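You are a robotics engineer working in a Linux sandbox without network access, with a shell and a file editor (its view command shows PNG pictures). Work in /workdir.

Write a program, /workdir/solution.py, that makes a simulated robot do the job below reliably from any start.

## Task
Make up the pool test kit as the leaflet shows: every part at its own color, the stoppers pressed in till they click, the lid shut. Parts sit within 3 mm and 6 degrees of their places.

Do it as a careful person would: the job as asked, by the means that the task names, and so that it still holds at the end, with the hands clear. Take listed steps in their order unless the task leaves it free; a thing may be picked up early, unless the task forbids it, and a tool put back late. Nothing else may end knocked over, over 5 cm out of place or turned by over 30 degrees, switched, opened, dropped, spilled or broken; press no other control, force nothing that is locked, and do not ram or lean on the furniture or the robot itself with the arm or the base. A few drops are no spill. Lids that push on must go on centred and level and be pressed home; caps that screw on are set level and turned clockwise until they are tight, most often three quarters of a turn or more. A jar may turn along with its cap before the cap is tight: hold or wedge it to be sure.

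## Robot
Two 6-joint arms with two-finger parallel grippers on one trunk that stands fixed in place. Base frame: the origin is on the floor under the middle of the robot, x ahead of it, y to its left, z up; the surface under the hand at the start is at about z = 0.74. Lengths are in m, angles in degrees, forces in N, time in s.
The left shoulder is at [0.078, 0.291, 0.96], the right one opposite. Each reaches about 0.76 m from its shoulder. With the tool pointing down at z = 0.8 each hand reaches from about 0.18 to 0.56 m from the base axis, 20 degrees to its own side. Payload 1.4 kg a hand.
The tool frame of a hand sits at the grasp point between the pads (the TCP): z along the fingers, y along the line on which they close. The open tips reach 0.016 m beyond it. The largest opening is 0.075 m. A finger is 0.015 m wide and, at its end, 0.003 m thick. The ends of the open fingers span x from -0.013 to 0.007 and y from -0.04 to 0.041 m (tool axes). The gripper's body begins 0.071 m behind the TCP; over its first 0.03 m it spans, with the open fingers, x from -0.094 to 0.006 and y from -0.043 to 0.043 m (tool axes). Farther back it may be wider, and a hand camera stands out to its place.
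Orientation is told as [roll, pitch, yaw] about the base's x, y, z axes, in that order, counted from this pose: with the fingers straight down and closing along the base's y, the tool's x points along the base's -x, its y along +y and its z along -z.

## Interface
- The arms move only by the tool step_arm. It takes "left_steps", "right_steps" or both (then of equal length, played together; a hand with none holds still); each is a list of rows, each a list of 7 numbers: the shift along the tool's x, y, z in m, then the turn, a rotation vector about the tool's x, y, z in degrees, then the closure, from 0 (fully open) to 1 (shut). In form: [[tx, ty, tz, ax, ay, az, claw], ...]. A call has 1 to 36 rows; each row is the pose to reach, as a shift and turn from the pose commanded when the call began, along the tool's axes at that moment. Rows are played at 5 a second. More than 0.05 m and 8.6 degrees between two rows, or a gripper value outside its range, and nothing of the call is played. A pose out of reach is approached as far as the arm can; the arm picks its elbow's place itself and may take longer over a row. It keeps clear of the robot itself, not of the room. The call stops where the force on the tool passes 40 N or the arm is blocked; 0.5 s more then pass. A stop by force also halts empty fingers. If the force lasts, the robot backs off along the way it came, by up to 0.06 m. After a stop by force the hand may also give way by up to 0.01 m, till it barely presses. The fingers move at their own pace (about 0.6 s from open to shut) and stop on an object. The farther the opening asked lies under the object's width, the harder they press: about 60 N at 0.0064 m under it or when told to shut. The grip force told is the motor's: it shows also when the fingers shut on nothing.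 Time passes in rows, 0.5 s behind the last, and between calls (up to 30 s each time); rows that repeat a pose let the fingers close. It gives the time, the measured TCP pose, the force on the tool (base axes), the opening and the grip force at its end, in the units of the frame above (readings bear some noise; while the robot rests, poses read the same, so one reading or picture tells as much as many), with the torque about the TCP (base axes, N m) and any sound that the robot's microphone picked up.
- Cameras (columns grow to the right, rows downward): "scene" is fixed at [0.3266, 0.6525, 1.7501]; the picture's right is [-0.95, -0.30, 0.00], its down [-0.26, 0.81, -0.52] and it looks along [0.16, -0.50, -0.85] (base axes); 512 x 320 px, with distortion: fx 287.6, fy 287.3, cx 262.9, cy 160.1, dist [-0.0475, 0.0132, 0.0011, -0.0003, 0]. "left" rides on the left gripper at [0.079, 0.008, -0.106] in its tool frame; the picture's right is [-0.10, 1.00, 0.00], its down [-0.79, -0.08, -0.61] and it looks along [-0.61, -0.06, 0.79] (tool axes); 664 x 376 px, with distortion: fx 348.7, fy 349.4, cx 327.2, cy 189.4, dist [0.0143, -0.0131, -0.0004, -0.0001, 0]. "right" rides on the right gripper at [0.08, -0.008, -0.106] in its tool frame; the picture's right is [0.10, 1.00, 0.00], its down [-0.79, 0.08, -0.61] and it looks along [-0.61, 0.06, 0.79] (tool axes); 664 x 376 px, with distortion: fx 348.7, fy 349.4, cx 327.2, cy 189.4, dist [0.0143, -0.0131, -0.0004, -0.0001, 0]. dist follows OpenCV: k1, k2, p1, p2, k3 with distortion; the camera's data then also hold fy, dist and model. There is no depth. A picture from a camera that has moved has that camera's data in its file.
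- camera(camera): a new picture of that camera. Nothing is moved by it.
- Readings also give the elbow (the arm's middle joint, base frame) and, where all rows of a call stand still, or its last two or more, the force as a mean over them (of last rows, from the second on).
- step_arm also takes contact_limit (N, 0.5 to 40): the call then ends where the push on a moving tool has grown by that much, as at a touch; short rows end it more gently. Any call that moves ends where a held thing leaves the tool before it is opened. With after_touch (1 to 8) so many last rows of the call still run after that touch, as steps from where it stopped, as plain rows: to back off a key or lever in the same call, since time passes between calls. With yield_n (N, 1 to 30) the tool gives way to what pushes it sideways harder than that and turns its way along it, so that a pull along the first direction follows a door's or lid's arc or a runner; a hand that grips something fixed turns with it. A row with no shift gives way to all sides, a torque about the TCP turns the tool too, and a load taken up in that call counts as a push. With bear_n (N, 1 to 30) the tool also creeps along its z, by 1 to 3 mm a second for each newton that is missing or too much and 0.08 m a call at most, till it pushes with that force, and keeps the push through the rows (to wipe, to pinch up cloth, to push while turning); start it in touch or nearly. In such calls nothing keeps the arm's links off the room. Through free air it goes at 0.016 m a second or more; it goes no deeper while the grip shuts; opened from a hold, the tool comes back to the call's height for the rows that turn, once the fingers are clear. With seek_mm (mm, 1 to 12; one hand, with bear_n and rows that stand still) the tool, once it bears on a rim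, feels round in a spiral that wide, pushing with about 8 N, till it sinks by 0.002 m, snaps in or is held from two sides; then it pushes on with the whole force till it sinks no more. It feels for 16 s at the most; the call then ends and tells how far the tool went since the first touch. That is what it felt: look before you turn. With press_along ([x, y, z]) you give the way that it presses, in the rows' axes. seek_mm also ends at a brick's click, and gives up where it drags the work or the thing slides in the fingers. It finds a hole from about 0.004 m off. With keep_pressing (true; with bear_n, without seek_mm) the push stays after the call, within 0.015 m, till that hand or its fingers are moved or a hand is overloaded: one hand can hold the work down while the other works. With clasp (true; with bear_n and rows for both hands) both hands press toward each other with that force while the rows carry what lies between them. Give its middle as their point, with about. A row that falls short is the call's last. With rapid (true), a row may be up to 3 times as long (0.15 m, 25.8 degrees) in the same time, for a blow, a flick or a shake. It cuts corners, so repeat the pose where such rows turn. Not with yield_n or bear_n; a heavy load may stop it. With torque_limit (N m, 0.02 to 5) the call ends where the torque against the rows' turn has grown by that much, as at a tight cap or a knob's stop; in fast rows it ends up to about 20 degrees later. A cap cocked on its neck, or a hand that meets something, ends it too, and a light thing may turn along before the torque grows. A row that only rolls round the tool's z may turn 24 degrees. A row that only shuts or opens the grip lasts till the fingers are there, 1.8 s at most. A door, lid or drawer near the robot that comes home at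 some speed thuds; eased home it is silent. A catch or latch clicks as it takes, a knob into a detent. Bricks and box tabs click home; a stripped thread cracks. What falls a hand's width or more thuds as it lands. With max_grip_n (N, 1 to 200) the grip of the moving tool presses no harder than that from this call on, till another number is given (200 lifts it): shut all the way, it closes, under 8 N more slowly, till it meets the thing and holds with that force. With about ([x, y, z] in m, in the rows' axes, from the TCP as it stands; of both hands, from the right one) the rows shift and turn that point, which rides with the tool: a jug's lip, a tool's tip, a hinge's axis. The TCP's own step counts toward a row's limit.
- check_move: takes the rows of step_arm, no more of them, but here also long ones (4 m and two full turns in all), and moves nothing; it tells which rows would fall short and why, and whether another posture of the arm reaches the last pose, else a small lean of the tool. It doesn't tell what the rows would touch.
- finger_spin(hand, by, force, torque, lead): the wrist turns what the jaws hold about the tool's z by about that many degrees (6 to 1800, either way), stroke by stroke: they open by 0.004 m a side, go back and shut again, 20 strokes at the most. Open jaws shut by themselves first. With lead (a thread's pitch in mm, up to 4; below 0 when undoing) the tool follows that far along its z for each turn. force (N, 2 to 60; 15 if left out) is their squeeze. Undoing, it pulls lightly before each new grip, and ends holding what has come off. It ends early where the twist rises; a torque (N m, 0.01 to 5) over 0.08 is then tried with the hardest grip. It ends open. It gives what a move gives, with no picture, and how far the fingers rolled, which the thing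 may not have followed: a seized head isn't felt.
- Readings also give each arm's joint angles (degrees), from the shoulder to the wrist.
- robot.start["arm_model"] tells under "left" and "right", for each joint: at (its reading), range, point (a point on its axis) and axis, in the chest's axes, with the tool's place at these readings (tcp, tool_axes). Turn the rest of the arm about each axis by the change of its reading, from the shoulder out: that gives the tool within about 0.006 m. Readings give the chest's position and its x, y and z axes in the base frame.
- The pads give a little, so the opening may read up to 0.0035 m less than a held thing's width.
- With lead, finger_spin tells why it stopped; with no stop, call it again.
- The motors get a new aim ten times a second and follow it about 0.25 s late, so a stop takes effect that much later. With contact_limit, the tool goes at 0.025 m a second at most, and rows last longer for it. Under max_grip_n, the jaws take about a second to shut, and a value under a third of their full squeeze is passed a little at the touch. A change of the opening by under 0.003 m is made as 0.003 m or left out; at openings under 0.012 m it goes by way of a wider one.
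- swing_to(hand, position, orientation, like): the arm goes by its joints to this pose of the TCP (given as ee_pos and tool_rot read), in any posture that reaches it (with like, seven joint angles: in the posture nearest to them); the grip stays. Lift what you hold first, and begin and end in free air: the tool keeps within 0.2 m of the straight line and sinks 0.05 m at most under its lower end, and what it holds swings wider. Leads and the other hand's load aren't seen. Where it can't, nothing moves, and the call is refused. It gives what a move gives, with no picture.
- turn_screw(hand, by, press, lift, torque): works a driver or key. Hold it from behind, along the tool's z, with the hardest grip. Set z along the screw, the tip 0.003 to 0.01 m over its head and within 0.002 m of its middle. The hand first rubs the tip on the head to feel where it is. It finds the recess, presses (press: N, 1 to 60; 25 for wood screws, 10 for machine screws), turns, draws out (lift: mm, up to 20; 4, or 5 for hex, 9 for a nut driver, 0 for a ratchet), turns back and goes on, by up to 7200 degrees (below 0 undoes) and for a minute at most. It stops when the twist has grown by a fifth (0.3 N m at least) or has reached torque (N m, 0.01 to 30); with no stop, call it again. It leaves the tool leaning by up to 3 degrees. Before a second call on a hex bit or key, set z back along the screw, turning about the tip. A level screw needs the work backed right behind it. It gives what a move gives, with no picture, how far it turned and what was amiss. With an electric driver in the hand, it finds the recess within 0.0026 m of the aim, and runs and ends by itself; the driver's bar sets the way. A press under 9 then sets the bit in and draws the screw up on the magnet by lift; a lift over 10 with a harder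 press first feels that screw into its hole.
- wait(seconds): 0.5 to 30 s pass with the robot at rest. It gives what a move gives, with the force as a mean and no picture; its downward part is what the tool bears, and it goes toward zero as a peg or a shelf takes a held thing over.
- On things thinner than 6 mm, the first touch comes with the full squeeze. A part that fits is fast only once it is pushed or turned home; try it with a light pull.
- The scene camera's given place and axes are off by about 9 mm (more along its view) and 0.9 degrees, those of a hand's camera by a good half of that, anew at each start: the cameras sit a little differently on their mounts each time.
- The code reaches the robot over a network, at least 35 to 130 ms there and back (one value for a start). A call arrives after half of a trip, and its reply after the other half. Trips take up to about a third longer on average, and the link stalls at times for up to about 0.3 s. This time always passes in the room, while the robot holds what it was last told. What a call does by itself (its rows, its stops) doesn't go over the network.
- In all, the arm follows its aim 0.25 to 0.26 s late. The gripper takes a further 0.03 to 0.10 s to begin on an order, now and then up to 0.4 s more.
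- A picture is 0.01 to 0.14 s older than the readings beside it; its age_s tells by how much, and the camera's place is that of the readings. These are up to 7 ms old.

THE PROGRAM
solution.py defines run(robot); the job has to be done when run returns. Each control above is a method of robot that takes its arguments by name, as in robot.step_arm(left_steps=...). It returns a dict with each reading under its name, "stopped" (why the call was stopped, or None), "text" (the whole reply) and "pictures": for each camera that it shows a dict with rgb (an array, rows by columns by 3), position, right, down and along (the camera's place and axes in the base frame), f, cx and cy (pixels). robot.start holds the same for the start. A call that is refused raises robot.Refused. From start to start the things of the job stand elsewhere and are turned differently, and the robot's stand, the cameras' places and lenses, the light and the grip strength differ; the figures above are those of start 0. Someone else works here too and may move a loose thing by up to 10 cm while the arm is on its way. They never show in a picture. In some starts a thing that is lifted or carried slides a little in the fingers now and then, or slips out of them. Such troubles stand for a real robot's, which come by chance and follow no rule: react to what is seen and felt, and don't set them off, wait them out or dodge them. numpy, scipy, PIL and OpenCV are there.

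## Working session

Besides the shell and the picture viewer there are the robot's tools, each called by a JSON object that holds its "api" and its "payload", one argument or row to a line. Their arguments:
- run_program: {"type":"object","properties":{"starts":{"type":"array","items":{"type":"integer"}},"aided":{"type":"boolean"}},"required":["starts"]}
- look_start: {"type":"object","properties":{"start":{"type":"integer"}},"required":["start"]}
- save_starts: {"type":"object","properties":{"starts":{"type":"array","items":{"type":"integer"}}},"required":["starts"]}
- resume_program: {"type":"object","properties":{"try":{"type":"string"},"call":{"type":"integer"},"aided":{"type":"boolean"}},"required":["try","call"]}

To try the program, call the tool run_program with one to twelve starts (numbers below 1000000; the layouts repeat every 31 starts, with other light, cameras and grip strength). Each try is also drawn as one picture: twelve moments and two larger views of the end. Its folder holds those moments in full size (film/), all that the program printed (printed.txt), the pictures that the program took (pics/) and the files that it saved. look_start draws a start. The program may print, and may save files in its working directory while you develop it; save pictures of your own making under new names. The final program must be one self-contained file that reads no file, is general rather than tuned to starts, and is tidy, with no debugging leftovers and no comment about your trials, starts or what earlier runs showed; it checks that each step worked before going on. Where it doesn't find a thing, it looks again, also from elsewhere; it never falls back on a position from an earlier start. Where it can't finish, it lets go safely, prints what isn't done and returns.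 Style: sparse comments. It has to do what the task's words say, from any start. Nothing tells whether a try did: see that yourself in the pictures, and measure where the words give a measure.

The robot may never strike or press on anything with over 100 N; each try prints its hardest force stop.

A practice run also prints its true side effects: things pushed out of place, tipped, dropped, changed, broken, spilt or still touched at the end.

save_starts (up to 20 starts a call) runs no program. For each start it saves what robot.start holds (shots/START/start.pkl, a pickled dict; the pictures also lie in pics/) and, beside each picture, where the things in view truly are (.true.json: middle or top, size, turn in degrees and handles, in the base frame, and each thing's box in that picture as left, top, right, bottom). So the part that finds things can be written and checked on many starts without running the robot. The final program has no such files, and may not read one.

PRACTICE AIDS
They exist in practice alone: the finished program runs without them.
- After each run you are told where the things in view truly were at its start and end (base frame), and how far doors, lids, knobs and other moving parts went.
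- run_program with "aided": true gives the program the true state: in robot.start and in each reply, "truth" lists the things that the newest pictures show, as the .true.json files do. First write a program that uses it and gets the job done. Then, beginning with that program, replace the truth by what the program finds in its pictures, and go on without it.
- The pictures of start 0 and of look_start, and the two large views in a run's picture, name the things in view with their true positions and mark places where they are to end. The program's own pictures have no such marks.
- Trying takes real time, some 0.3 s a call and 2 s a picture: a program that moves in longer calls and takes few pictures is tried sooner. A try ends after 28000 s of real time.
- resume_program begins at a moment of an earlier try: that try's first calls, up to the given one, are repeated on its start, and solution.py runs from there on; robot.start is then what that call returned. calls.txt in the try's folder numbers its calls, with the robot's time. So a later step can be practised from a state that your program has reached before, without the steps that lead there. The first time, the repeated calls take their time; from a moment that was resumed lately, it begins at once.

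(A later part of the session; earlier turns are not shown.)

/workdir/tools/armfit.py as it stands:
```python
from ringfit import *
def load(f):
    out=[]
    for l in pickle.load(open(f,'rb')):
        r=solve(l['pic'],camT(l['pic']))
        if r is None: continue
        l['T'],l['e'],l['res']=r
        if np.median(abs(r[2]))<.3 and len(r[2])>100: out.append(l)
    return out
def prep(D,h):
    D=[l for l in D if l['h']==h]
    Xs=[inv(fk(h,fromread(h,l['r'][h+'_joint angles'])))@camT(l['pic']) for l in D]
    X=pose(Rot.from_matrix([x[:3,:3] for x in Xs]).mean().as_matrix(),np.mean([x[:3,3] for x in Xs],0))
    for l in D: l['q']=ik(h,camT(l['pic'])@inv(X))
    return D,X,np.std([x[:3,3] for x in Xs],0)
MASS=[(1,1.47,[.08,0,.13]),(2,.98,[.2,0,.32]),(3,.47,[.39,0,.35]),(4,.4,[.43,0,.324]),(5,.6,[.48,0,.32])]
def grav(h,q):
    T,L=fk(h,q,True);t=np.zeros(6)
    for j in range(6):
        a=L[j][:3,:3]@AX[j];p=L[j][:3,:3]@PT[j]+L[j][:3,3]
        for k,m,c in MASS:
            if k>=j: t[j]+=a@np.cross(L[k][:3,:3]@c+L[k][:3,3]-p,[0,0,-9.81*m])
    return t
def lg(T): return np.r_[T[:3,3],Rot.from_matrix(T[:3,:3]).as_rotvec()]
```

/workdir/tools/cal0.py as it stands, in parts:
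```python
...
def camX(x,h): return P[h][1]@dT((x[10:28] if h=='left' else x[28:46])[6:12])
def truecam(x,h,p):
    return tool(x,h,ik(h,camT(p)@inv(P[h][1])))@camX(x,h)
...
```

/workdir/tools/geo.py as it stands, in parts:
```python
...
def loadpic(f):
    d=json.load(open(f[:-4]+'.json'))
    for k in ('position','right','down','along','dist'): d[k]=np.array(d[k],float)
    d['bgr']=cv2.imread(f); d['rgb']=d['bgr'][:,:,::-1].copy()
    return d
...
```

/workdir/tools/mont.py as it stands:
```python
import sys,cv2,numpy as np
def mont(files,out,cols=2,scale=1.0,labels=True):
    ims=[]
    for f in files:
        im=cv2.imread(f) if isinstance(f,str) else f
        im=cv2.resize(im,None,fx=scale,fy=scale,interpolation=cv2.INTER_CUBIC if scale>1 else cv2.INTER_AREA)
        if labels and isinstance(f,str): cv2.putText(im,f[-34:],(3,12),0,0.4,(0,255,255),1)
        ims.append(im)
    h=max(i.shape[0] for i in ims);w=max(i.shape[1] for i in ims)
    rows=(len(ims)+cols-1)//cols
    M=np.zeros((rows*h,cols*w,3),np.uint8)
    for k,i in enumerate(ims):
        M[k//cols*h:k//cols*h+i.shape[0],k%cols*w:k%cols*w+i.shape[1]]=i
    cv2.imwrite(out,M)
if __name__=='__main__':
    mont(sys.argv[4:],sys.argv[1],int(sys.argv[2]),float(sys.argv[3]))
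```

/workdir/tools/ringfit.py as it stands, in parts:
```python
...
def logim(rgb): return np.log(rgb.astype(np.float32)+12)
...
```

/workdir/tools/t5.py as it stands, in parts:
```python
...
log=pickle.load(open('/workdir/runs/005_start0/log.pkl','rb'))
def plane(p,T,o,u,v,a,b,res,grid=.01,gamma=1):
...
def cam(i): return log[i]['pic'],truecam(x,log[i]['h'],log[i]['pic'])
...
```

View /workdir/v/a.png

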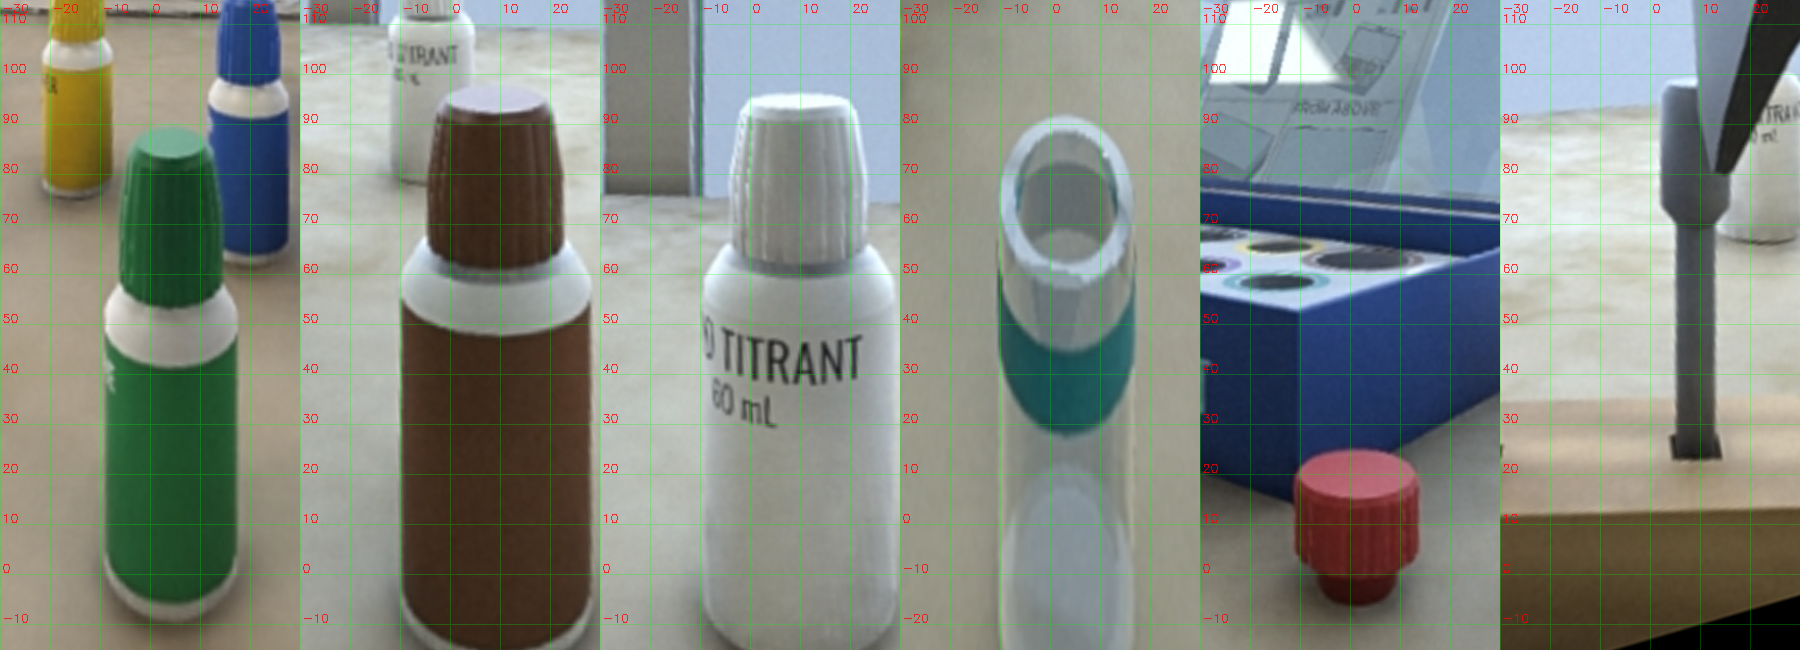

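```bash
cd /workdir/tools; cat > t6.py <<'E'
from t5 import *
def grad(l):
    L=logim(l['pic']['rgb']);gx=cv2.Sobel(L,-1,1,0)/8;gy=cv2.Sobel(L,-1,0,1)/8
    return np.dstack([gx,gy])
G=[grad(l) for l in D]
def vote(o,u,v,w,a,b,ws,res,grid=.01):
    us=np.arange(*a,res);vs=np.arange(*b,res)[::-1];A=0;N=1e-3
    for l,g in zip(D,G):
      for ww in ws:
        X=(np.array(o)+ww*np.array(w)+us[None,:,None]*np.array(u)+vs[:,None,None]*np.array(v)).reshape(-1,3)
        uv=pj(l['pic'],l['T'],X);t=pj(l['pic'],l['T'],X+1e-4*np.array(w))-uv;t/=np.linalg.norm(t,axis=1)[:,None]
        z=((X-l['T'][:3,3])@l['T'][:3,2])
        uv=uv.reshape(len(vs),len(us),2).astype(np.float32);t=t.reshape(uv.shape)
        gx=cv2.remap(g[...,:3].copy(),uv,None,1);gy=cv2.remap(g[...,3:].copy(),uv,None,1)
        e=np.linalg.norm(gx*t[...,1:]-gy*t[...,:1],axis=2)-np.linalg.norm(gx*t[...,:1]+gy*t[...,1:],axis=2)
        m=(uv>0).all(2)&(uv<[663,375]).all(2)&(z.reshape(e.shape)>.1)&((abs(uv[...,0]-330)>(uv[...,1]-150)*1.1+100)|(uv[...,1]<150)|((abs(uv[...,0]-330)<80)&(uv[...,1]<320)))
        A=A+np.clip(e,0,.15)*m;N=N+m
    A=A/(N+5);im=cv2.cvtColor(np.uint8(np.clip(A/A.max(),0,1)**1.5*255),cv2.COLOR_GRAY2BGR);ov=im.copy()
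    for g in np.arange(np.ceil(a[0]/grid),a[1]/grid):
        c=int(round((g*grid-a[0])/res));cv2.line(ov,(c,0),(c,9999),(0,255,0),1);cv2.putText(im,'%d'%round(g*grid*1000),(c+2,12),0,.4,(0,255,255),1)
    for g in np.arange(np.ceil(b[0]/grid),b[1]/grid):
        c=int(round((vs[0]-g*grid)/res));cv2.line(ov,(0,c),(9999,c),(0,255,0),1);cv2.putText(im,'%d'%round(g*grid*1000),(2,c-2),0,.4,(0,255,255),1)
    from scipy.ndimage import maximum_filter
    i,j=np.nonzero((A==maximum_filter(A,7))&(A>.55*A.max()));print([(float(round(us[b]*1e3,1)),float(round(vs[a]*1e3,1)),int(A[a,b]*100/A.max())) for a,b in zip(i,j)])
    return cv2.addWeighted(im,.85,ov,.15,0)
a=vote([0,0,-.029],[1,0,0],[0,0,1],[0,1,0],(-.09,.11),(-.005,.06),[-.035,-.01,.01,.035],.0002)
b=vote([0,0,-.029],[0,1,0],[0,0,1],[1,0,0],(-.16,-.04),(-.005,.06),[-.05,-.04,-.03],.00024)
c=vote([0,0,-.029],[0,1,0],[0,0,1],[1,0,0],(.04,.16),(-.005,.06),[-.05,-.04,-.03],.00024)
d=vote([0,0,-.029],[1,0,0],[0,0,1],[0,1,0],(.06,.24),(.03,.25),[-.11,-.08,.06,.11],.0004,.02)
mont([np.vstack([a,np.hstack([b,c])[:,:1000]]),d],'/workdir/v/a.png',2,1)
E
python3 t6.py
```

```text
[(-85.0, 59.8, 61), (-83.6, 59.8, 59), (-53.2, 59.8, 58), (61.4, 59.8, 73), (66.6, 59.8, 97), (72.2, 59.8, 92), (46.6, 59.6, 58), (74.4, 59.6, 91), (-82.2, 59.4, 60), (59.8, 59.4, 67), (-87.6, 59.2, 56), (64.6, 59.2, 87), (50.8, 59.0, 58), (-54.0, 58.8, 56), (-83.8, 58.4, 61), (76.2, 58.4, 90), (-84.6, 57.4, 60), (-82.6, 57.2, 61), (-83.4, 56.8, 62), (78.4, 56.8, 91), (-82.0, 56.4, 61), (-51.6, 56.4, 61), (70.4, 56.4, 93), (53.2, 56.2, 57), (-41.4, 55.2, 55), (77.4, 55.2, 99), (-81.8, 55.0, 62), (-53.8, 54.8, 61), (-52.4, 54.6, 62), (-49.6, 54.4, 63), (48.4, 54.4, 55), (-80.4, 53.8, 59), (-50.4, 53.8, 63), (81.2, 53.6, 99), (81.4, 53.6, 99), (81.4, 53.4, 99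), (81.6, 53.4, 99), (-89.6, 53.2, 70), (81.6, 53.2, 99), (81.8, 53.2, 99), (82.0, 53.2, 99), (81.8, 53.0, 99), (82.0, 53.0, 99), (82.2, 53.0, 99), (81.8, 52.8, 99), (82.0, 52.8, 99), (82.2, 52.8, 99), (82.4, 52.8, 99), (82.6, 52.8, 99), (82.0, 52.6, 99), (82.2, 52.6, 99), (82.4, 52.6, 99), (82.6, 52.6, 99), (82.8, 52.6, 99), (-40.4, 52.4, 55), (78.6, 52.4, 98), (82.2, 52.4, 99), (82.4, 52.4, 99), (82.6, 52.4, 99), (82.8, 52.4, 99), (83.0, 52.4, 99), (-51.2, 52.0, 68), (83.4, 52.0, 99), (72.6, 51.8, 97), (83.4, 51.8, 99), (83.6, 51.8, 99), (-79.6, 51.6, 56), (82.6, 51.6, 99), (83.4, 51.6, 99), (83.6, 51.6, 99), (83.8, 51.6, 99), (83.4, 51.4, 99), (83.6, 51.4, 99), (83.8, 51.4, 99), (84.0, 51.4, 99), (83.4, 51.2, 99), (83.6, 51.2, 99), (83.8, 51.2, 99), (84.0, 51.2, 99), (48.2, 51.0, 55), (83.4, 51.0, 99), (83.6, 51.0, 99), (83.8, 51.0, 99), (84.0, 51.0, 99), (84.2, 51.0, 99), (-81.2, 50.8, 56), (83.4, 50.8, 99), (83.6, 50.8, 99), (83.8, 50.8, 99), (84.0, 50.8, 99), (84.2, 50.8, 99), (84.4, 50.8, 99), (-40.2, 50.6, 55), (79.8, 50.6, 99), (83.6, 50.6, 99), (83.8, 50.6, 99), (84.0, 50.6, 99), (84.2, 50.6, 99), (84.4, 50.6, 99), (84.6, 50.6, 99), (86.0, 50.6, 99), (-49.0, 50.4, 70), (79.8, 50.4, 99), (80.0, 50.4, 99), (80.2, 50.4, 99), (83.8, 50.4, 99), (84.0, 50.4, 99), (84.2, 50.4, 99), (84.4, 50.4, 99), (86.2, 50.4, 99), (80.0, 50.2, 99), (80.2, 50.2, 99), (80.4, 50.2, 99), (84.0, 50.2, 99), (84.2, 50.2, 99), (86.4, 50.2, 99), (-84.8, 50.0, 93), (80.0, 50.0, 99), (80.2, 50.0, 99), (80.4, 50.0, 99), (80.6, 50.0, 99), (84.2, 50.0, 99), (80.2, 49.8, 99), (80.4, 49.8, 99), (80.6, 49.8, 99), (80.8, 49.8, 99), (85.2, 49.8, 99), (49.0, 49.6, 55), (80.4, 49.6, 99), (80.6, 49.6, 99), (80.8, 49.6, 99), (82.2, 49.6, 99), (85.0, 49.6, 99), (85.2, 49.6, 99), (-38.2, 49.4, 57), (80.6,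 49.4, 99), (80.8, 49.4, 99), (81.0, 49.4, 99), (82.2, 49.4, 99), (82.4, 49.4, 99), (85.2, 49.4, 99), (-77.6, 49.2, 55), (-58.0, 49.2, 56), (80.6, 49.2, 99), (80.8, 49.2, 99), (81.0, 49.2, 99), (81.2, 49.2, 99), (82.4, 49.2, 99), (82.6, 49.2, 99), (82.8, 49.2, 99), (80.8, 49.0, 99), (81.0, 49.0, 99), (81.2, 49.0, 99), (81.4, 49.0, 99), (82.6, 49.0, 99), (82.8, 49.0, 99), (-47.0, 48.8, 72), (-43.6, 48.8, 56), (74.6, 48.8, 99), (81.0, 48.8, 99), (81.2, 48.8, 99), (81.4, 48.8, 99), (74.8, 48.6, 99), (75.0, 48.6, 99), (86.4, 48.6, 99), (87.2, 48.6, 99), (75.0, 48.4, 99), (87.2, 48.4, 99), (87.4, 48.4, 99), (87.6, 48.4, 99), (87.8, 48.4, 99), (89.4, 48.4, 99), (-37.4, 48.2, 56), (50.4, 48.2, 57), (75.0, 48.2, 99), (75.8, 48.2, 99), (83.4, 48.2, 99), (83.6, 48.2, 99), (83.8, 48.2, 99), (84.0, 48.2, 99), (87.2, 48.2, 99), (87.4, 48.2, 99), (87.6, 48.2, 99), (87.8, 48.2, 99), (75.8, 48.0, 99), (76.0, 48.0, 99), (81.6, 48.0, 99), (81.8, 48.0, 99), (83.4, 48.0, 99), (83.6, 48.0, 99), (83.8, 48.0, 99), (84.0, 48.0, 99), (84.2, 48.0, 99), (87.6, 48.0, 99), (87.8, 48.0, 99), (88.0, 48.0, 99), (-57.0, 47.8, 57), (81.8, 47.8, 99), (83.4, 47.8, 99), (83.6, 47.8, 99), (83.8, 47.8, 99), (88.2, 47.8, 99), (83.6, 47.6, 99), (83.8, 47.6, 99), (-37.0, 47.4, 56), (82.6, 47.4, 99), (55.8, 47.2, 65), (82.6, 47.2, 99), (75.8, 47.0, 99), (82.8, 47.0, 99), (84.6, 47.0, 99), (84.8, 47.0, 99), (-56.0, 46.8, 58), (-47.4, 46.8, 68), (-45.2, 46.8, 73), (75.8, 46.8, 99), (76.0, 46.8, 99), (76.2, 46.8, 99), (78.6, 46.8, 99), (78.8, 46.8, 99), (83.0, 46.8, 99), (84.4, 46.8, 99), (84.6, 46.8, 99), (84.8, 46.8, 99), (85.0, 46.8, 99), (76.0, 46.6, 99), (76.2, 46.6, 99), (76.4, 46.6, 99), (78.8, 46.6, 99), (79.0, 46.6, 99), (79.2, 46.6, 99), (83.2, 46.6, 99), (84.2, 46.6, 99), (84.4, 46.6, 99), (84.6, 46.6, 99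), (84.8, 46.6, 99), (85.0, 46.6, 99), (85.2, 46.6, 99), (52.8, 46.4, 56), (76.6, 46.4, 99), (76.8, 46.4, 99), (77.6, 46.4, 99), (78.8, 46.4, 99), (79.0, 46.4, 99), (79.2, 46.4, 99), (79.4, 46.4, 99), (79.6, 46.4, 99), (84.2, 46.4, 99), (84.4, 46.4, 99), (84.6, 46.4, 99), (84.8, 46.4, 99), (85.0, 46.4, 99), (85.2, 46.4, 99), (77.6, 46.2, 99), (77.8, 46.2, 99), (78.8, 46.2, 99), (79.0, 46.2, 99), (79.2, 46.2, 99), (79.4, 46.2, 99), (79.6, 46.2, 99), (79.8, 46.2, 99), (80.0, 46.2, 99), (84.0, 46.2, 99), (84.2, 46.2, 99), (84.4, 46.2, 99), (84.6, 46.2, 99), (84.8, 46.2, 99), (85.0, 46.2, 99), (85.2, 46.2, 99), (85.4, 46.2, 99), (57.0, 46.0, 66), (78.0, 46.0, 99), (78.8, 46.0, 99), (79.0, 46.0, 99), (79.2, 46.0, 99), (79.4, 46.0, 99), (79.6, 46.0, 99), (84.0, 46.0, 99), (84.2, 46.0, 99), (84.4, 46.0, 99), (84.6, 46.0, 99), (84.8, 46.0, 99), (85.0, 46.0, 99), (85.2, 46.0, 99), (85.4, 46.0, 99), (78.8, 45.8, 99), (79.0, 45.8, 99), (79.2, 45.8, 99), (79.4, 45.8, 99), (79.6, 45.8, 99), (84.4, 45.8, 99), (84.6, 45.8, 99), (84.8, 45.8, 99), (85.0, 45.8, 99), (85.2, 45.8, 99), (85.4, 45.8, 99), (85.6, 45.8, 99), (92.4, 45.8, 99), (-84.2, 45.6, 99), (-36.0, 45.6, 57), (79.6, 45.6, 99), (84.8, 45.6, 99), (85.0, 45.6, 99), (85.2, 45.6, 99), (85.4, 45.6, 99), (85.6, 45.6, 99), (85.8, 45.6, 99), (-81.8, 45.4, 97), (53.2, 45.4, 56), (77.0, 45.4, 99), (77.2, 45.4, 99), (80.4, 45.4, 99), (85.2, 45.4, 99), (85.4, 45.4, 99), (85.6, 45.4, 99), (85.8, 45.4, 99), (86.0, 45.4, 99), (90.2, 45.4, 99), (78.0, 45.2, 99), (85.6, 45.2, 99), (85.8, 45.2, 99), (86.0, 45.2, 99), (-56.0, 45.0, 57), (-49.4, 45.0, 71), (78.8, 45.0, 99), (85.8, 45.0, 99), (86.0, 45.0, 99), (86.2, 45.0, 99), (86.4, 44.8, 99), (87.4, 44.6, 99), (59.2, 44.4, 66), (-54.0, 44.2, 59), (79.0, 44.2, 98), (93.6, 44.2, 99), (-83.6, 44.0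, 99), (78.8, 44.0, 98), (79.0, 44.0, 98), (79.2, 44.0, 98), (79.4, 44.0, 98), (79.6, 44.0, 98), (78.8, 43.8, 98), (79.0, 43.8, 98), (79.2, 43.8, 98), (79.4, 43.8, 98), (79.6, 43.8, 98), (79.8, 43.8, 98), (79.0, 43.6, 98), (79.2, 43.6, 98), (79.4, 43.6, 98), (79.6, 43.6, 98), (79.8, 43.6, 98), (80.0, 43.6, 98), (81.2, 43.6, 98), (79.2, 43.4, 98), (79.4, 43.4, 98), (79.6, 43.4, 98), (79.8, 43.4, 98), (80.0, 43.4, 98), (81.4, 43.4, 98), (-41.2, 43.2, 69), (79.4, 43.2, 98), (79.6, 43.2, 98), (79.8, 43.2, 98), (80.0, 43.2, 98), (80.2, 43.2, 98), (-34.6, 43.0, 55), (58.2, 43.0, 61), (79.8, 43.0, 98), (80.0, 43.0, 98), (80.2, 43.0, 98), (80.4, 43.0, 98), (-47.2, 42.8, 69), (80.2, 42.8, 98), (80.4, 42.8, 98), (80.6, 42.8, 98), (80.6, 42.6, 98), (80.8, 42.6, 98), (81.4, 42.6, 98), (81.6, 42.6, 98), (81.8, 42.6, 98), (82.0, 42.6, 98), (-52.6, 42.4, 58), (81.0, 42.4, 98), (81.4, 42.4, 98), (81.6, 42.4, 98), (81.8, 42.4, 98), (82.0, 42.4, 98), (82.2, 42.4, 98), (82.4, 42.4, 98), (82.6, 42.4, 98), (91.6, 42.4, 98), (-81.0, 42.2, 96), (-43.0, 42.2, 82), (81.6, 42.2, 98), (81.8, 42.2, 98), (82.0, 42.2, 98), (82.2, 42.2, 98), (82.4, 42.2, 98), (82.6, 42.2, 98), (95.2, 42.2, 99), (82.0, 42.0, 98), (82.2, 42.0, 98), (82.4, 42.0, 98), (82.6, 42.0, 98), (82.4, 41.8, 98), (82.6, 41.8, 98), (82.8, 41.8, 98), (-54.4, 41.6, 64), (82.8, 41.6, 98), (-39.4, 41.4, 69), (89.8, 41.4, 93), (90.6, 41.4, 94), (56.8, 41.2, 62), (-78.2, 40.8, 93), (-46.4, 40.8, 68), (-48.4, 40.6, 73), (-41.6, 40.6, 79), (-42.6, 40.4, 79), (63.6, 39.8, 70), (92.0, 39.8, 96), (-52.6, 39.6, 64), (-44.8, 39.6, 65), (-77.4, 39.2, 92), (-53.4, 39.0, 65), (-50.0, 39.0, 58), (61.8, 38.8, 66), (94.0, 38.6, 95), (-39.4, 38.4, 78), (96.2, 38.4, 96), (97.8, 37.6, 96), (-41.8, 37.2, 73), (-40.0, 37.2, 73), (91.6, 37.2, 89), (-37.8, 37.0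, 77), (-51.4, 36.6, 64), (-36.0, 36.4, 79), (97.2, 36.4, 96), (-49.4, 36.2, 62), (98.4, 36.0, 97), (93.4, 35.6, 89), (-73.4, 35.2, 85), (-44.8, 35.2, 83), (103.0, 34.8, 93), (-51.6, 34.4, 61), (-49.0, 34.4, 62), (-33.8, 34.4, 79), (101.2, 34.0, 99), (-88.0, 33.8, 55), (-40.6, 33.8, 72), (101.4, 33.8, 99), (-45.0, 33.0, 87), (106.0, 33.0, 89), (-73.0, 32.8, 84), (-48.0, 32.6, 59), (-42.2, 32.6, 88), (-38.6, 32.6, 76), (96.8, 32.6, 86), (74.2, 32.0, 99), (-30.4, 31.8, 99), (-85.4, 31.4, 58), (-30.2, 31.4, 99), (-72.6, 31.2, 84), (-30.2, 31.2, 99), (74.6, 31.2, 99), (-30.2, 31.0, 99), (74.6, 31.0, 99), (74.8, 31.0, 99), (75.0, 31.0, 99), (-29.4, 30.8, 99), (-29.2, 30.8, 99), (74.8, 30.8, 99), (75.0, 30.8, 99), (75.2, 30.8, 99), (75.4, 30.8, 99), (75.6, 30.8, 99), (-29.2, 30.6, 99), (-29.0, 30.6, 99), (75.0, 30.6, 99), (75.2, 30.6, 99), (75.4, 30.6, 99), (75.6, 30.6, 99), (75.8, 30.6, 99), (76.0, 30.6, 99), (-42.8, 30.4, 92), (-29.2, 30.4, 99), (-29.0, 30.4, 99), (-28.8, 30.4, 99), (-29.0, 30.2, 99), (-28.8, 30.2, 99), (-28.6, 30.2, 99), (-28.4, 30.2, 99), (-84.8, 30.0, 58), (-41.2, 30.0, 93), (-29.0, 30.0, 99), (-28.8, 30.0, 99), (-28.6, 30.0, 99), (-28.4, 30.0, 99), (-28.2, 30.0, 99), (100.0, 30.0, 85), (-28.8, 29.8, 99), (-28.6, 29.8, 99), (-28.4, 29.8, 99), (-28.2, 29.8, 99), (-28.0, 29.8, 99), (-28.6, 29.6, 99), (-28.4, 29.6, 99), (-28.2, 29.6, 99), (-28.0, 29.6, 99), (-27.8, 29.6, 99), (-28.6, 29.4, 99), (-28.4, 29.4, 99), (-28.2, 29.4, 99), (-28.0, 29.4, 99), (-27.8, 29.4, 99), (-27.6, 29.4, 99), (-71.2, 29.2, 83), (-28.4, 29.2, 99), (-28.2, 29.2, 99), (-28.0, 29.2, 99), (-27.8, 29.2, 99), (-27.6, 29.2, 99), (75.8, 29.2, 100), (76.0, 29.2, 100), (76.2, 29.2, 100), (-28.4, 29.0, 99), (-28.2, 29.0, 99), (-28.0, 29.0, 99), (-27.8, 29.0, 99), (-27.6, 29.0, 99), (-27.4, 29.0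, 99), (76.0, 29.0, 100), (76.2, 29.0, 100), (76.4, 29.0, 100), (76.6, 29.0, 100), (76.8, 29.0, 100), (-28.2, 28.8, 99), (-28.0, 28.8, 99), (-27.8, 28.8, 99), (-27.6, 28.8, 99), (-27.4, 28.8, 99), (76.2, 28.8, 100), (76.4, 28.8, 100), (76.6, 28.8, 100), (76.8, 28.8, 100), (77.0, 28.8, 100), (-28.0, 28.6, 99), (-27.8, 28.6, 99), (-27.6, 28.6, 99), (-27.4, 28.6, 99), (-27.2, 28.6, 99), (76.4, 28.6, 100), (76.6, 28.6, 100), (76.8, 28.6, 100), (77.0, 28.6, 100), (77.2, 28.6, 100), (-33.6, 28.4, 73), (-28.0, 28.4, 99), (-27.8, 28.4, 99), (-27.6, 28.4, 99), (-27.4, 28.4, 99), (-27.2, 28.4, 99), (76.6, 28.4, 100), (76.8, 28.4, 100), (77.0, 28.4, 100), (77.2, 28.4, 100), (78.4, 28.4, 99), (101.4, 28.4, 84), (-27.8, 28.2, 99), (-27.6, 28.2, 99), (-27.4, 28.2, 99), (-27.2, 28.2, 99), (-27.0, 28.2, 99), (76.8, 28.2, 100), (77.0, 28.2, 100), (77.2, 28.2, 100), (77.4, 28.2, 100), (78.4, 28.2, 99), (78.6, 28.2, 99), (78.8, 28.2, 99), (79.0, 28.2, 99), (-27.8, 28.0, 99), (-27.6, 28.0, 99), (-27.4, 28.0, 99), (-27.2, 28.0, 99), (-27.0, 28.0, 99), (77.0, 28.0, 100), (77.2, 28.0, 100), (77.4, 28.0, 100), (78.6, 28.0, 99), (78.8, 28.0, 99), (79.0, 28.0, 99), (79.2, 28.0, 99), (79.4, 28.0, 99), (-71.2, 27.8, 81), (-70.2, 27.8, 80), (-27.6, 27.8, 99), (-27.4, 27.8, 99), (-27.2, 27.8, 99), (-27.0, 27.8, 99), (-26.8, 27.8, 99), (77.2, 27.8, 100), (77.4, 27.8, 100), (77.6, 27.8, 100), (78.6, 27.8, 99), (78.8, 27.8, 99), (79.0, 27.8, 99), (79.2, 27.8, 99), (79.4, 27.8, 99), (79.6, 27.8, 99), (-27.4, 27.6, 99), (-27.2, 27.6, 99), (-27.0, 27.6, 99), (-26.8, 27.6, 99), (77.4, 27.6, 100), (77.6, 27.6, 100), (78.8, 27.6, 99), (79.0, 27.6, 99), (79.2, 27.6, 99), (79.4, 27.6, 99), (79.6, 27.6, 99), (-27.4, 27.4, 99), (-27.2, 27.4, 99), (-27.0, 27.4, 99), (-26.8, 27.4, 99), (77.6, 27.4, 100), (77.8, 27.4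, 100), (78.8, 27.4, 99), (79.0, 27.4, 99), (79.2, 27.4, 99), (79.4, 27.4, 99), (79.6, 27.4, 99), (79.8, 27.4, 99), (-27.2, 27.2, 99), (-27.0, 27.2, 99), (-26.8, 27.2, 99), (-26.6, 27.2, 99), (77.8, 27.2, 100), (78.8, 27.2, 99), (79.0, 27.2, 99), (79.2, 27.2, 99), (79.4, 27.2, 99), (79.6, 27.2, 99), (79.8, 27.2, 99), (80.0, 27.2, 99), (-27.2, 27.0, 99), (-27.0, 27.0, 99), (-26.8, 27.0, 99), (-26.6, 27.0, 99), (78.0, 27.0, 100), (78.8, 27.0, 99), (79.0, 27.0, 99), (79.2, 27.0, 99), (79.4, 27.0, 99), (79.6, 27.0, 99), (79.8, 27.0, 99), (80.0, 27.0, 99), (102.8, 27.0, 83), (-27.0, 26.8, 99), (-26.8, 26.8, 99), (-26.6, 26.8, 99), (80.2, 26.8, 99), (-26.8, 26.6, 99), (-26.6, 26.6, 99), (-26.6, 26.4, 99), (-70.2, 26.2, 82), (-26.4, 26.2, 99), (79.4, 26.2, 100), (79.8, 26.0, 100), (80.0, 26.0, 100), (-36.2, 25.8, 99), (80.2, 25.8, 100), (80.4, 25.8, 100), (-36.2, 25.6, 99), (-36.0, 25.6, 99), (80.6, 25.6, 100), (80.8, 25.6, 100), (-36.2, 25.4, 99), (-36.0, 25.4, 99), (-35.8, 25.4, 99), (81.0, 25.4, 100), (-69.6, 25.2, 81), (-36.2, 25.2, 99), (-36.0, 25.2, 99), (-35.8, 25.2, 99), (-35.6, 25.2, 99), (-41.4, 25.0, 99), (-36.0, 25.0, 99), (-35.8, 25.0, 99), (-35.6, 25.0, 99), (-35.4, 25.0, 99), (105.0, 25.0, 82), (-41.4, 24.8, 99), (-41.2, 24.8, 99), (-41.0, 24.8, 99), (-35.8, 24.8, 99), (-35.6, 24.8, 99), (-35.4, 24.8, 99), (-35.2, 24.8, 99), (-41.2, 24.6, 99), (-41.0, 24.6, 99), (-40.8, 24.6, 99), (-35.6, 24.6, 99), (-35.4, 24.6, 99), (-35.2, 24.6, 99), (-41.2, 24.4, 99), (-41.0, 24.4, 99), (-40.8, 24.4, 99), (-40.6, 24.4, 99), (-35.6, 24.4, 99), (-35.4, 24.4, 99), (-35.2, 24.4, 99), (-35.0, 24.4, 99), (-41.2, 24.2, 99), (-41.0, 24.2, 99), (-40.8, 24.2, 99), (-40.6, 24.2, 99), (-40.4, 24.2, 99), (-35.4, 24.2, 99), (-35.2, 24.2, 99), (-35.0, 24.2, 99), (-41.0, 24.0, 99), (-40.8, 24.0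, 99), (-40.6, 24.0, 99), (-40.4, 24.0, 99), (-40.2, 24.0, 99), (-35.2, 24.0, 99), (-35.0, 24.0, 99), (-34.8, 24.0, 99), (106.0, 24.0, 82), (-41.0, 23.8, 99), (-40.8, 23.8, 99), (-40.6, 23.8, 99), (-40.4, 23.8, 99), (-40.2, 23.8, 99), (-40.0, 23.8, 99), (-35.0, 23.8, 99), (-34.8, 23.8, 99), (-41.0, 23.6, 99), (-40.8, 23.6, 99), (-40.6, 23.6, 99), (-40.4, 23.6, 99), (-40.2, 23.6, 99), (-40.0, 23.6, 99), (-38.2, 23.6, 88), (-34.8, 23.6, 99), (-40.4, 22.8, 99), (-34.2, 22.8, 99), (-89.2, 22.6, 55), (-40.4, 22.6, 99), (-40.2, 22.6, 99), (-34.0, 22.6, 99), (108.2, 22.6, 82), (-40.2, 22.4, 99), (-40.0, 22.4, 99), (-34.0, 22.4, 99), (-33.8, 22.4, 99), (-40.0, 22.2, 99), (-39.8, 22.2, 99), (-33.8, 22.2, 99), (-40.0, 22.0, 99), (-39.8, 22.0, 99), (-39.6, 22.0, 99), (-39.4, 22.0, 99), (-33.6, 22.0, 99), (109.0, 22.0, 82), (-39.8, 21.8, 99), (-39.6, 21.8, 99), (-39.4, 21.8, 99), (-39.2, 21.8, 99), (-71.8, 21.6, 55), (-39.6, 21.6, 99), (-39.4, 21.6, 99), (-39.2, 21.6, 99), (-78.2, 21.4, 60), (-39.4, 21.4, 99), (-39.2, 21.4, 99), (-39.0, 21.4, 99), (-39.2, 21.2, 99), (-39.0, 21.2, 99), (-38.8, 21.2, 99), (-39.0, 21.0, 99), (-38.8, 21.0, 99), (-38.8, 20.8, 99), (-38.6, 20.8, 99), (-78.4, 20.6, 60), (-38.6, 20.6, 99), (78.4, 20.6, 55), (-26.0, 20.4, 78), (-77.0, 20.0, 62), (-30.8, 19.4, 87), (-76.8, 19.0, 61), (-24.0, 18.4, 77), (-75.2, 18.2, 62), (-30.2, 18.0, 87), (-35.2, 17.4, 86), (-22.6, 15.8, 76), (-85.2, 15.6, 66), (-73.4, 15.6, 64), (-32.2, 15.4, 94), (-67.6, 15.2, 55), (-28.4, 15.0, 86), (-44.0, 14.8, 56), (-73.6, 14.4, 63), (-31.0, 13.6, 94), (-29.8, 13.4, 93), (-21.2, 13.2, 75), (106.4, 12.4, 59), (-71.4, 12.0, 62), (109.8, 12.0, 62), (91.2, 11.8, 65), (-45.2, 11.2, 68), (-22.2, 11.2, 77), (-71.0, 10.8, 61), (-24.6, 10.8, 78), (-68.6, 10.6, 57), (-26.4, 10.6, 82), (98.8, 10.6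, 64), (109.8, 10.4, 58), (92.6, 10.2, 64), (-69.4, 9.2, 59), (-28.6, 9.2, 87), (100.6, 8.8, 64), (109.4, 8.8, 57), (-80.0, 8.2, 55), (-71.6, 8.2, 60), (-18.2, 8.2, 74), (-41.8, 7.8, 98), (-21.6, 7.8, 79), (-68.0, 7.6, 60), (-19.8, 7.6, 78), (-25.0, 7.4, 82), (-33.8, 7.0, 56), (109.8, 6.2, 57), (-70.0, 6.0, 59), (-19.2, 5.8, 79), (-66.6, 5.4, 59), (-31.2, 4.8, 56), (109.8, 4.8, 55), (-16.6, 4.4, 79), (98.8, 4.2, 60), (-70.6, 4.0, 57), (-69.4, 3.6, 56), (-19.8, 3.6, 78), (-32.0, 3.4, 56), (-21.8, 3.2, 74), (106.8, 3.2, 55), (-64.6, 3.0, 55), (-38.8, 2.6, 93), (-15.8, 2.6, 80), (-70.0, 2.0, 58), (-68.4, 2.0, 57), (-31.6, 2.0, 55), (-30.0, 2.0, 56), (109.4, 2.0, 55), (-74.8, 1.8, 57), (-67.0, 1.6, 55), (-27.4, 1.6, 60), (-73.2, 1.2, 58), (-20.8, 1.2, 73), (-69.4, 0.8, 59), (-66.8, 0.6, 55), (-29.8, 0.6, 56), (-20.4, 0.4, 73), (102.0, 0.4, 59), (-73.2, 0.2, 57), (-84.0, -0.0, 87), (-74.0, -0.2, 58), (-68.4, -0.4, 58), (-24.6, -0.8, 64), (-66.0, -1.0, 57), (-35.0, -1.0, 61), (103.2, -1.0, 59), (-22.0, -2.0, 61), (-72.4, -3.0, 61), (-34.4, -3.0, 63), (-16.8, -3.2, 69), (-81.2, -3.6, 84), (-28.4, -3.8, 58), (-64.2, -4.0, 56), (-67.8, -4.6, 55), (-20.2, -4.8, 61), (-36.8, -5.0, 64), (-32.0, -5.0, 64), (-14.0, -5.0, 68)]
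[(-146.3, 47.6, 92), (-147.8, 45.6, 100), (-145.4, 44.9, 97), (-146.6, 43.2, 95), (-59.9, 23.1, 65), (-64.5, 22.6, 66), (-61.8, 19.2, 58), (-61.6, 1.7, 57)]
[(124.5, 54.0, 57), (131.0, 51.2, 77), (134.3, 48.3, 76), (139.1, 46.4, 94), (141.3, 45.4, 95), (139.1, 44.2, 99), (140.6, 43.5, 100), (140.8, 43.5, 100), (141.3, 43.2, 100), (149.0, 39.9, 77), (155.4, 36.0, 64), (158.8, 35.1, 56), (54.4, 22.8, 68), (59.0, 22.8, 72), (55.8, 20.4, 61), (58.0, 19.7, 60), (59.7, 19.0, 56), (65.9, 15.4, 55)]
[(122.0, 206.4, 68), (109.6, 205.6, 55), (119.6, 204.8, 73), (122.4, 204.4, 76), (131.2, 203.6, 88), (138.4, 202.8, 92), (143.6, 202.4, 92), (144.0, 202.4, 92), (130.4, 202.0, 88), (141.6, 202.0, 92), (142.0, 202.0, 92), (142.4, 202.0, 92), (142.8, 202.0, 92), (143.2, 202.0, 92), (143.6, 202.0, 92), (144.0, 202.0, 92), (144.4, 202.0, 92), (144.8, 202.0, 92), (132.4, 201.6, 91), (156.0, 198.4, 84), (141.2, 198.0, 93), (143.6, 198.0, 93), (144.0, 198.0, 93), (144.4, 198.0, 93), (158.4, 198.0, 83), (160.4, 198.0, 83), (146.0, 197.2, 93), (146.4, 197.2, 93), (168.4, 196.8, 74), (155.2, 196.4, 91), (170.8, 196.4, 75), (176.0, 195.2, 63), (178.0, 194.8, 62), (169.6, 191.6, 67), (173.2, 190.8, 65), (176.8, 190.4, 65), (178.4, 190.0, 66), (183.6, 188.4, 63), (190.0, 188.0, 60), (192.8, 187.2, 61), (199.6, 184.8, 57), (204.0, 183.6, 55), (185.6, 181.6, 65), (193.6, 179.6, 72), (197.2, 178.4, 70), (200.0, 178.4, 70), (204.8, 177.2, 71), (211.6, 175.6, 64), (216.8, 174.0, 64), (220.0, 173.2, 62), (229.2, 170.4, 55), (234.0, 168.8, 55), (61.6, 65.6, 80), (67.2, 64.0, 82), (65.2, 60.8, 87), (71.2, 60.8, 87), (68.0, 59.2, 87), (74.0, 56.8, 93), (76.8, 55.6, 97), (81.6, 53.2, 98), (82.0, 53.2, 98), (82.0, 52.8, 98), (82.4, 52.8, 98), (82.8, 52.8, 98), (82.4, 52.4, 98), (82.8, 52.4, 98), (83.2, 52.4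, 98), (83.6, 52.4, 98), (72.0, 52.0, 92), (82.8, 52.0, 98), (83.2, 52.0, 98), (83.6, 52.0, 98), (84.0, 52.0, 98), (84.4, 52.0, 98), (83.2, 51.6, 98), (83.6, 51.6, 98), (84.0, 51.6, 98), (84.4, 51.6, 98), (83.2, 51.2, 98), (83.6, 51.2, 98), (84.0, 51.2, 98), (84.4, 51.2, 98), (84.8, 51.2, 98), (83.6, 50.8, 98), (84.0, 50.8, 98), (81.2, 49.6, 99), (88.0, 48.0, 99), (76.4, 46.8, 99), (91.6, 46.8, 99), (76.8, 46.4, 99), (91.6, 46.4, 99), (92.0, 46.4, 99), (77.2, 46.0, 99), (85.2, 46.0, 99), (92.0, 46.0, 99), (77.2, 45.6, 99), (77.6, 45.6, 99), (85.2, 45.6, 99), (85.6, 45.6, 99), (86.0, 45.6, 99), (77.6, 45.2, 99), (86.0, 45.2, 99), (77.6, 44.8, 99), (78.0, 44.8, 99), (78.0, 44.4, 99), (78.4, 44.4, 99), (78.4, 44.0, 99), (78.8, 44.0, 99), (79.2, 43.6, 99), (94.8, 43.6, 99), (91.6, 42.4, 98), (93.2, 40.0, 95), (96.8, 38.0, 97), (63.6, 36.4, 79), (99.6, 36.4, 96), (60.4, 35.6, 69), (102.0, 33.6, 97), (68.0, 32.4, 77), (62.0, 32.0, 70), (140.4, 31.6, 91), (75.2, 31.2, 100), (75.2, 30.8, 100), (75.6, 30.8, 100), (76.0, 30.8, 100), (106.0, 30.8, 95), (69.6, 30.4, 78), (75.6, 30.4, 100), (76.0, 30.4, 100), (76.4, 30.4, 100), (76.8, 30.4, 100), (142.4, 30.4, 91), (65.2, 30.0, 71), (75.6, 30.0, 100), (76.0, 30.0, 100), (76.4, 30.0, 100), (76.8, 30.0, 100), (77.2, 30.0, 100)]
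```

View /workdir/v/a.png

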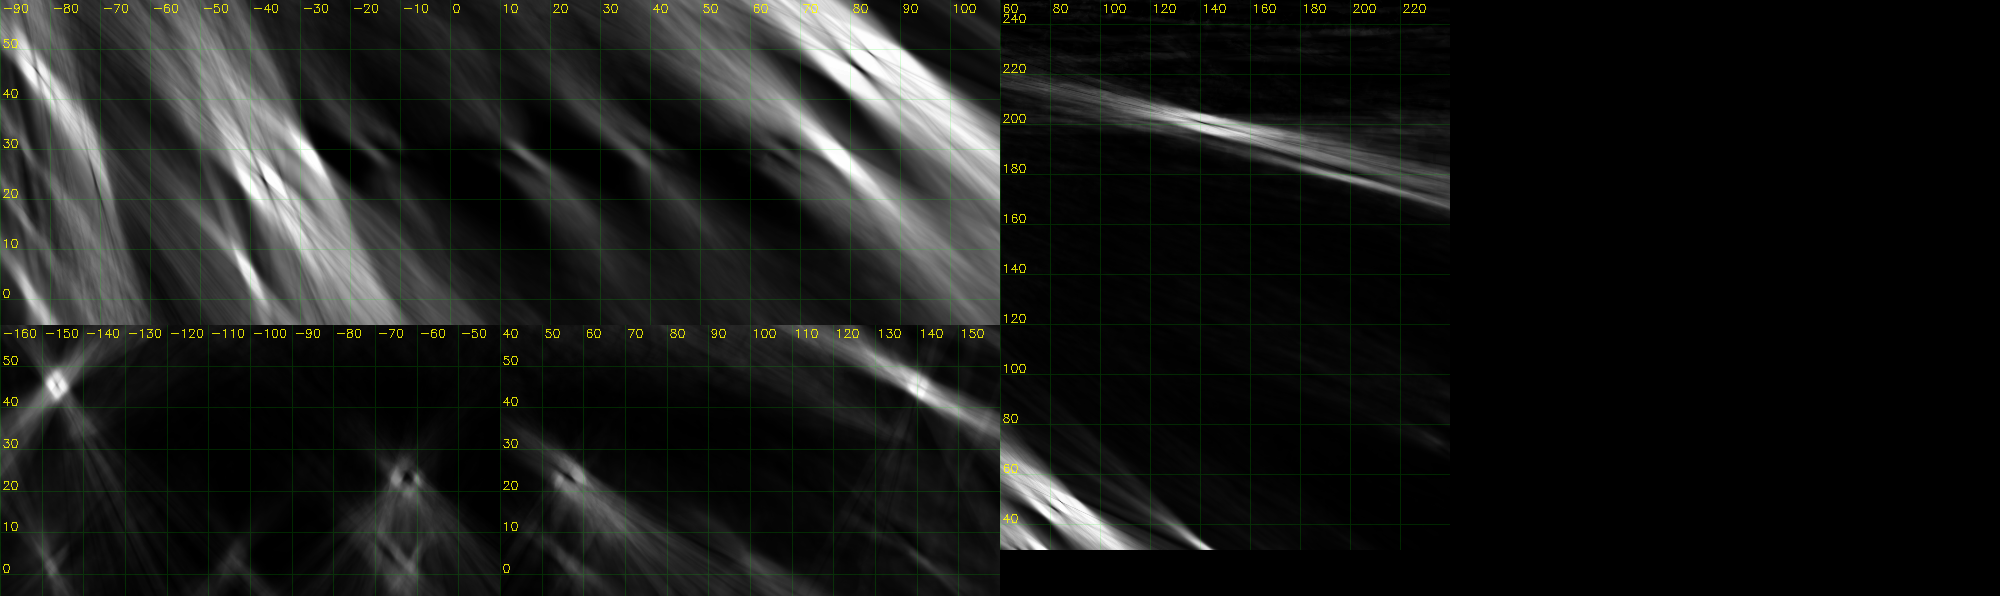

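```bash
cd /workdir
cd tools; cat > t7.py <<'E'
from t5 import *
def ortho(z,a,b,res,sel):
    ims=[plane(l['pic'],l['T'],[0,0,z-.029],[0,1,0],[1,0,0],a,b,res) for l in sel]
    return np.uint8(np.median(ims,0))
sel=[]
for l in D:
    uv=pj(l['pic'],l['T'],np.array([[-.07,-.09,-.006],[-.07,.07,-.006]]));c=l['T'][:3,3]
    if (uv>0).all() and (uv<[664,160]).all() and c[2]/abs(c[0]+.07)>2.2: sel.append(l)
print(len(sel))
a=ortho(.023,(-.1,.1),(-.085,-.02),.0002,sel)
p,T=cam(22);ang=np.radians(-106+.8);u=np.array([np.cos(ang),np.sin(ang),0]);n=np.array([-u[1],u[0],0])
o=np.array([.691,-.116,.74])
print(T[:3,3])
p2=loadpic('/workdir/runs/003_start0/pics/022_right.png');T2=truecam(x,'right',p2)
b=plane(p2,T2,o+[0,0,.08],u,n,(-.06,.08),(-.04,.03),.0002)
p3,T3=cam(23)
c=plane(p3,T3,o+[0,0,.08],u,n,(-.06,.08),(-.04,.03),.0002)
d=plane(p,T,o-n*.02,u,[0,0,1],(-.06,.08),(-.01,.10),.00025)
M=np.zeros((800,1700,3),np.uint8);M[:a.shape[0],:a.shape[1]]=a;M[:350,1000:1700]=b[:350,:700];M[400:750,1000:1700]=c[:350,:700];M[340:780,:560]=d[:440,:560]
cv2.imwrite('/workdir/v/a.png',M)
E
python3 t7.py
```

```text
9
[ 0.5031 -0.1703  0.8577]
```

View /workdir/v/a.png

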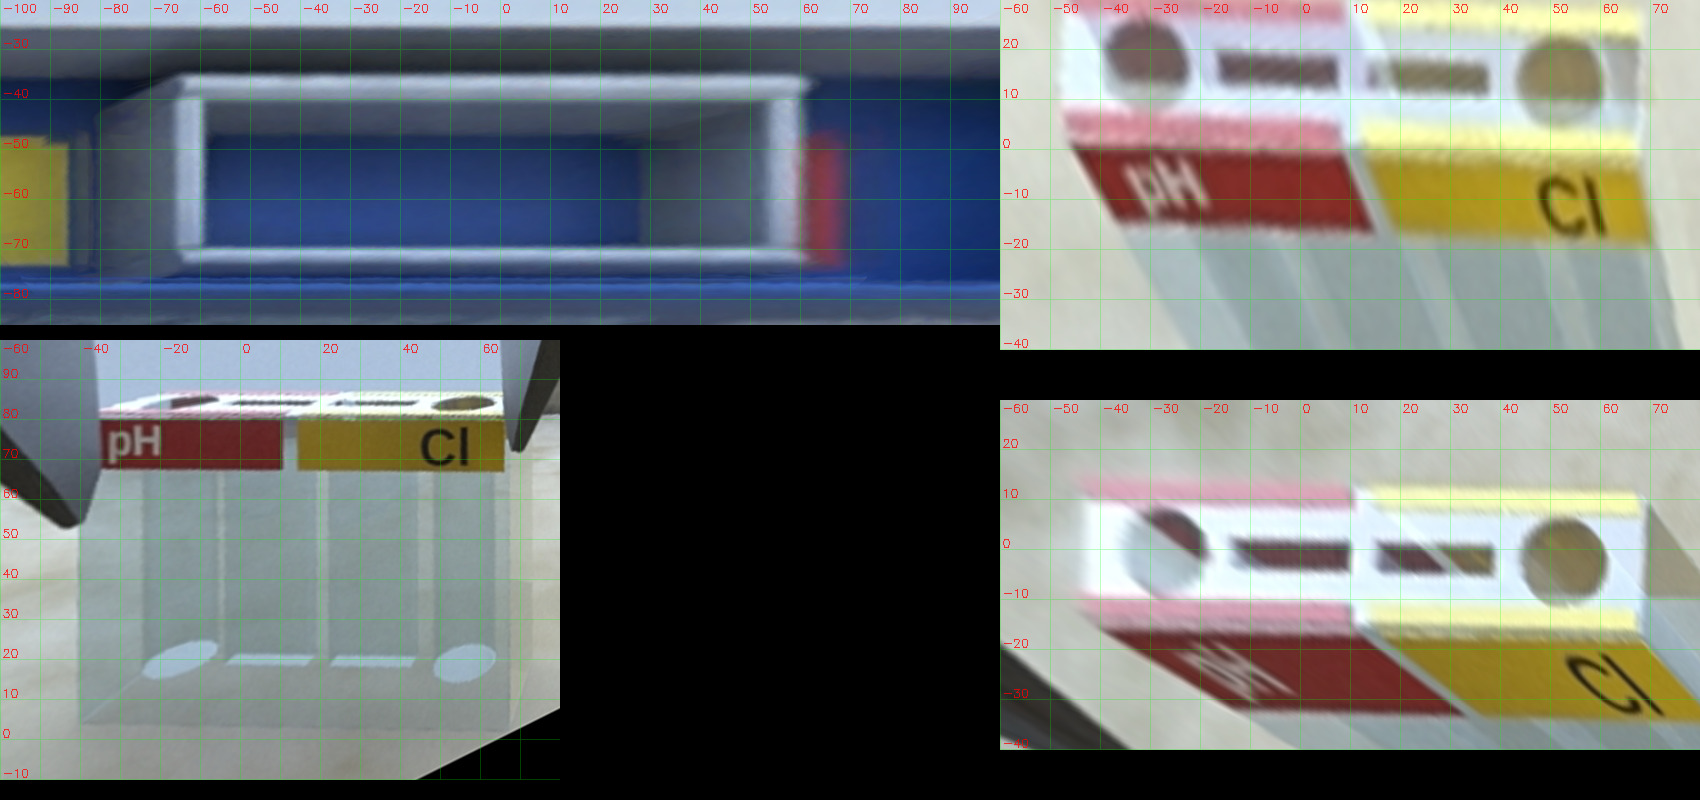

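```bash
cd /workdir
cd tools; cat > t8.py <<'E'
from t5 import *
ims=[]
for i in (4,2,9,8):
    l=log[i];ims.append(plane(l['pic'],camX(x,l['h']),[.005,0,0],[0,1,0],[0,0,1],(-.02,.07),(-.065,.025),.0002,gamma=.6))
for i,s in ((4,1),(9,-1)):
    l=log[i];ims.append(plane(l['pic'],camX(x,l['h']),[0,-s*.0375,0],[1,0,0],[0,0,1],(-.07,.02),(-.065,.025),.0002,gamma=.6))
ang=np.radians(-114+.8);u=np.array([np.cos(ang),np.sin(ang),0]);n=np.array([-u[1],u[0],0]);o=np.array([.505,-.119,.74])+u*.007
p,T=cam(21);ims.append(plane(p,T,o+[0,0,.02],u,n,(-.09,.09),(-.09,.09),.0004))
p,T=cam(20);ims.append(plane(p,T,o,u,[0,0,1],(-.09,.09),(-.04,.14),.0004))
mont(ims,'/workdir/v/a.png',4,1)
E
python3 t8.py
```

```text
(no output)
```

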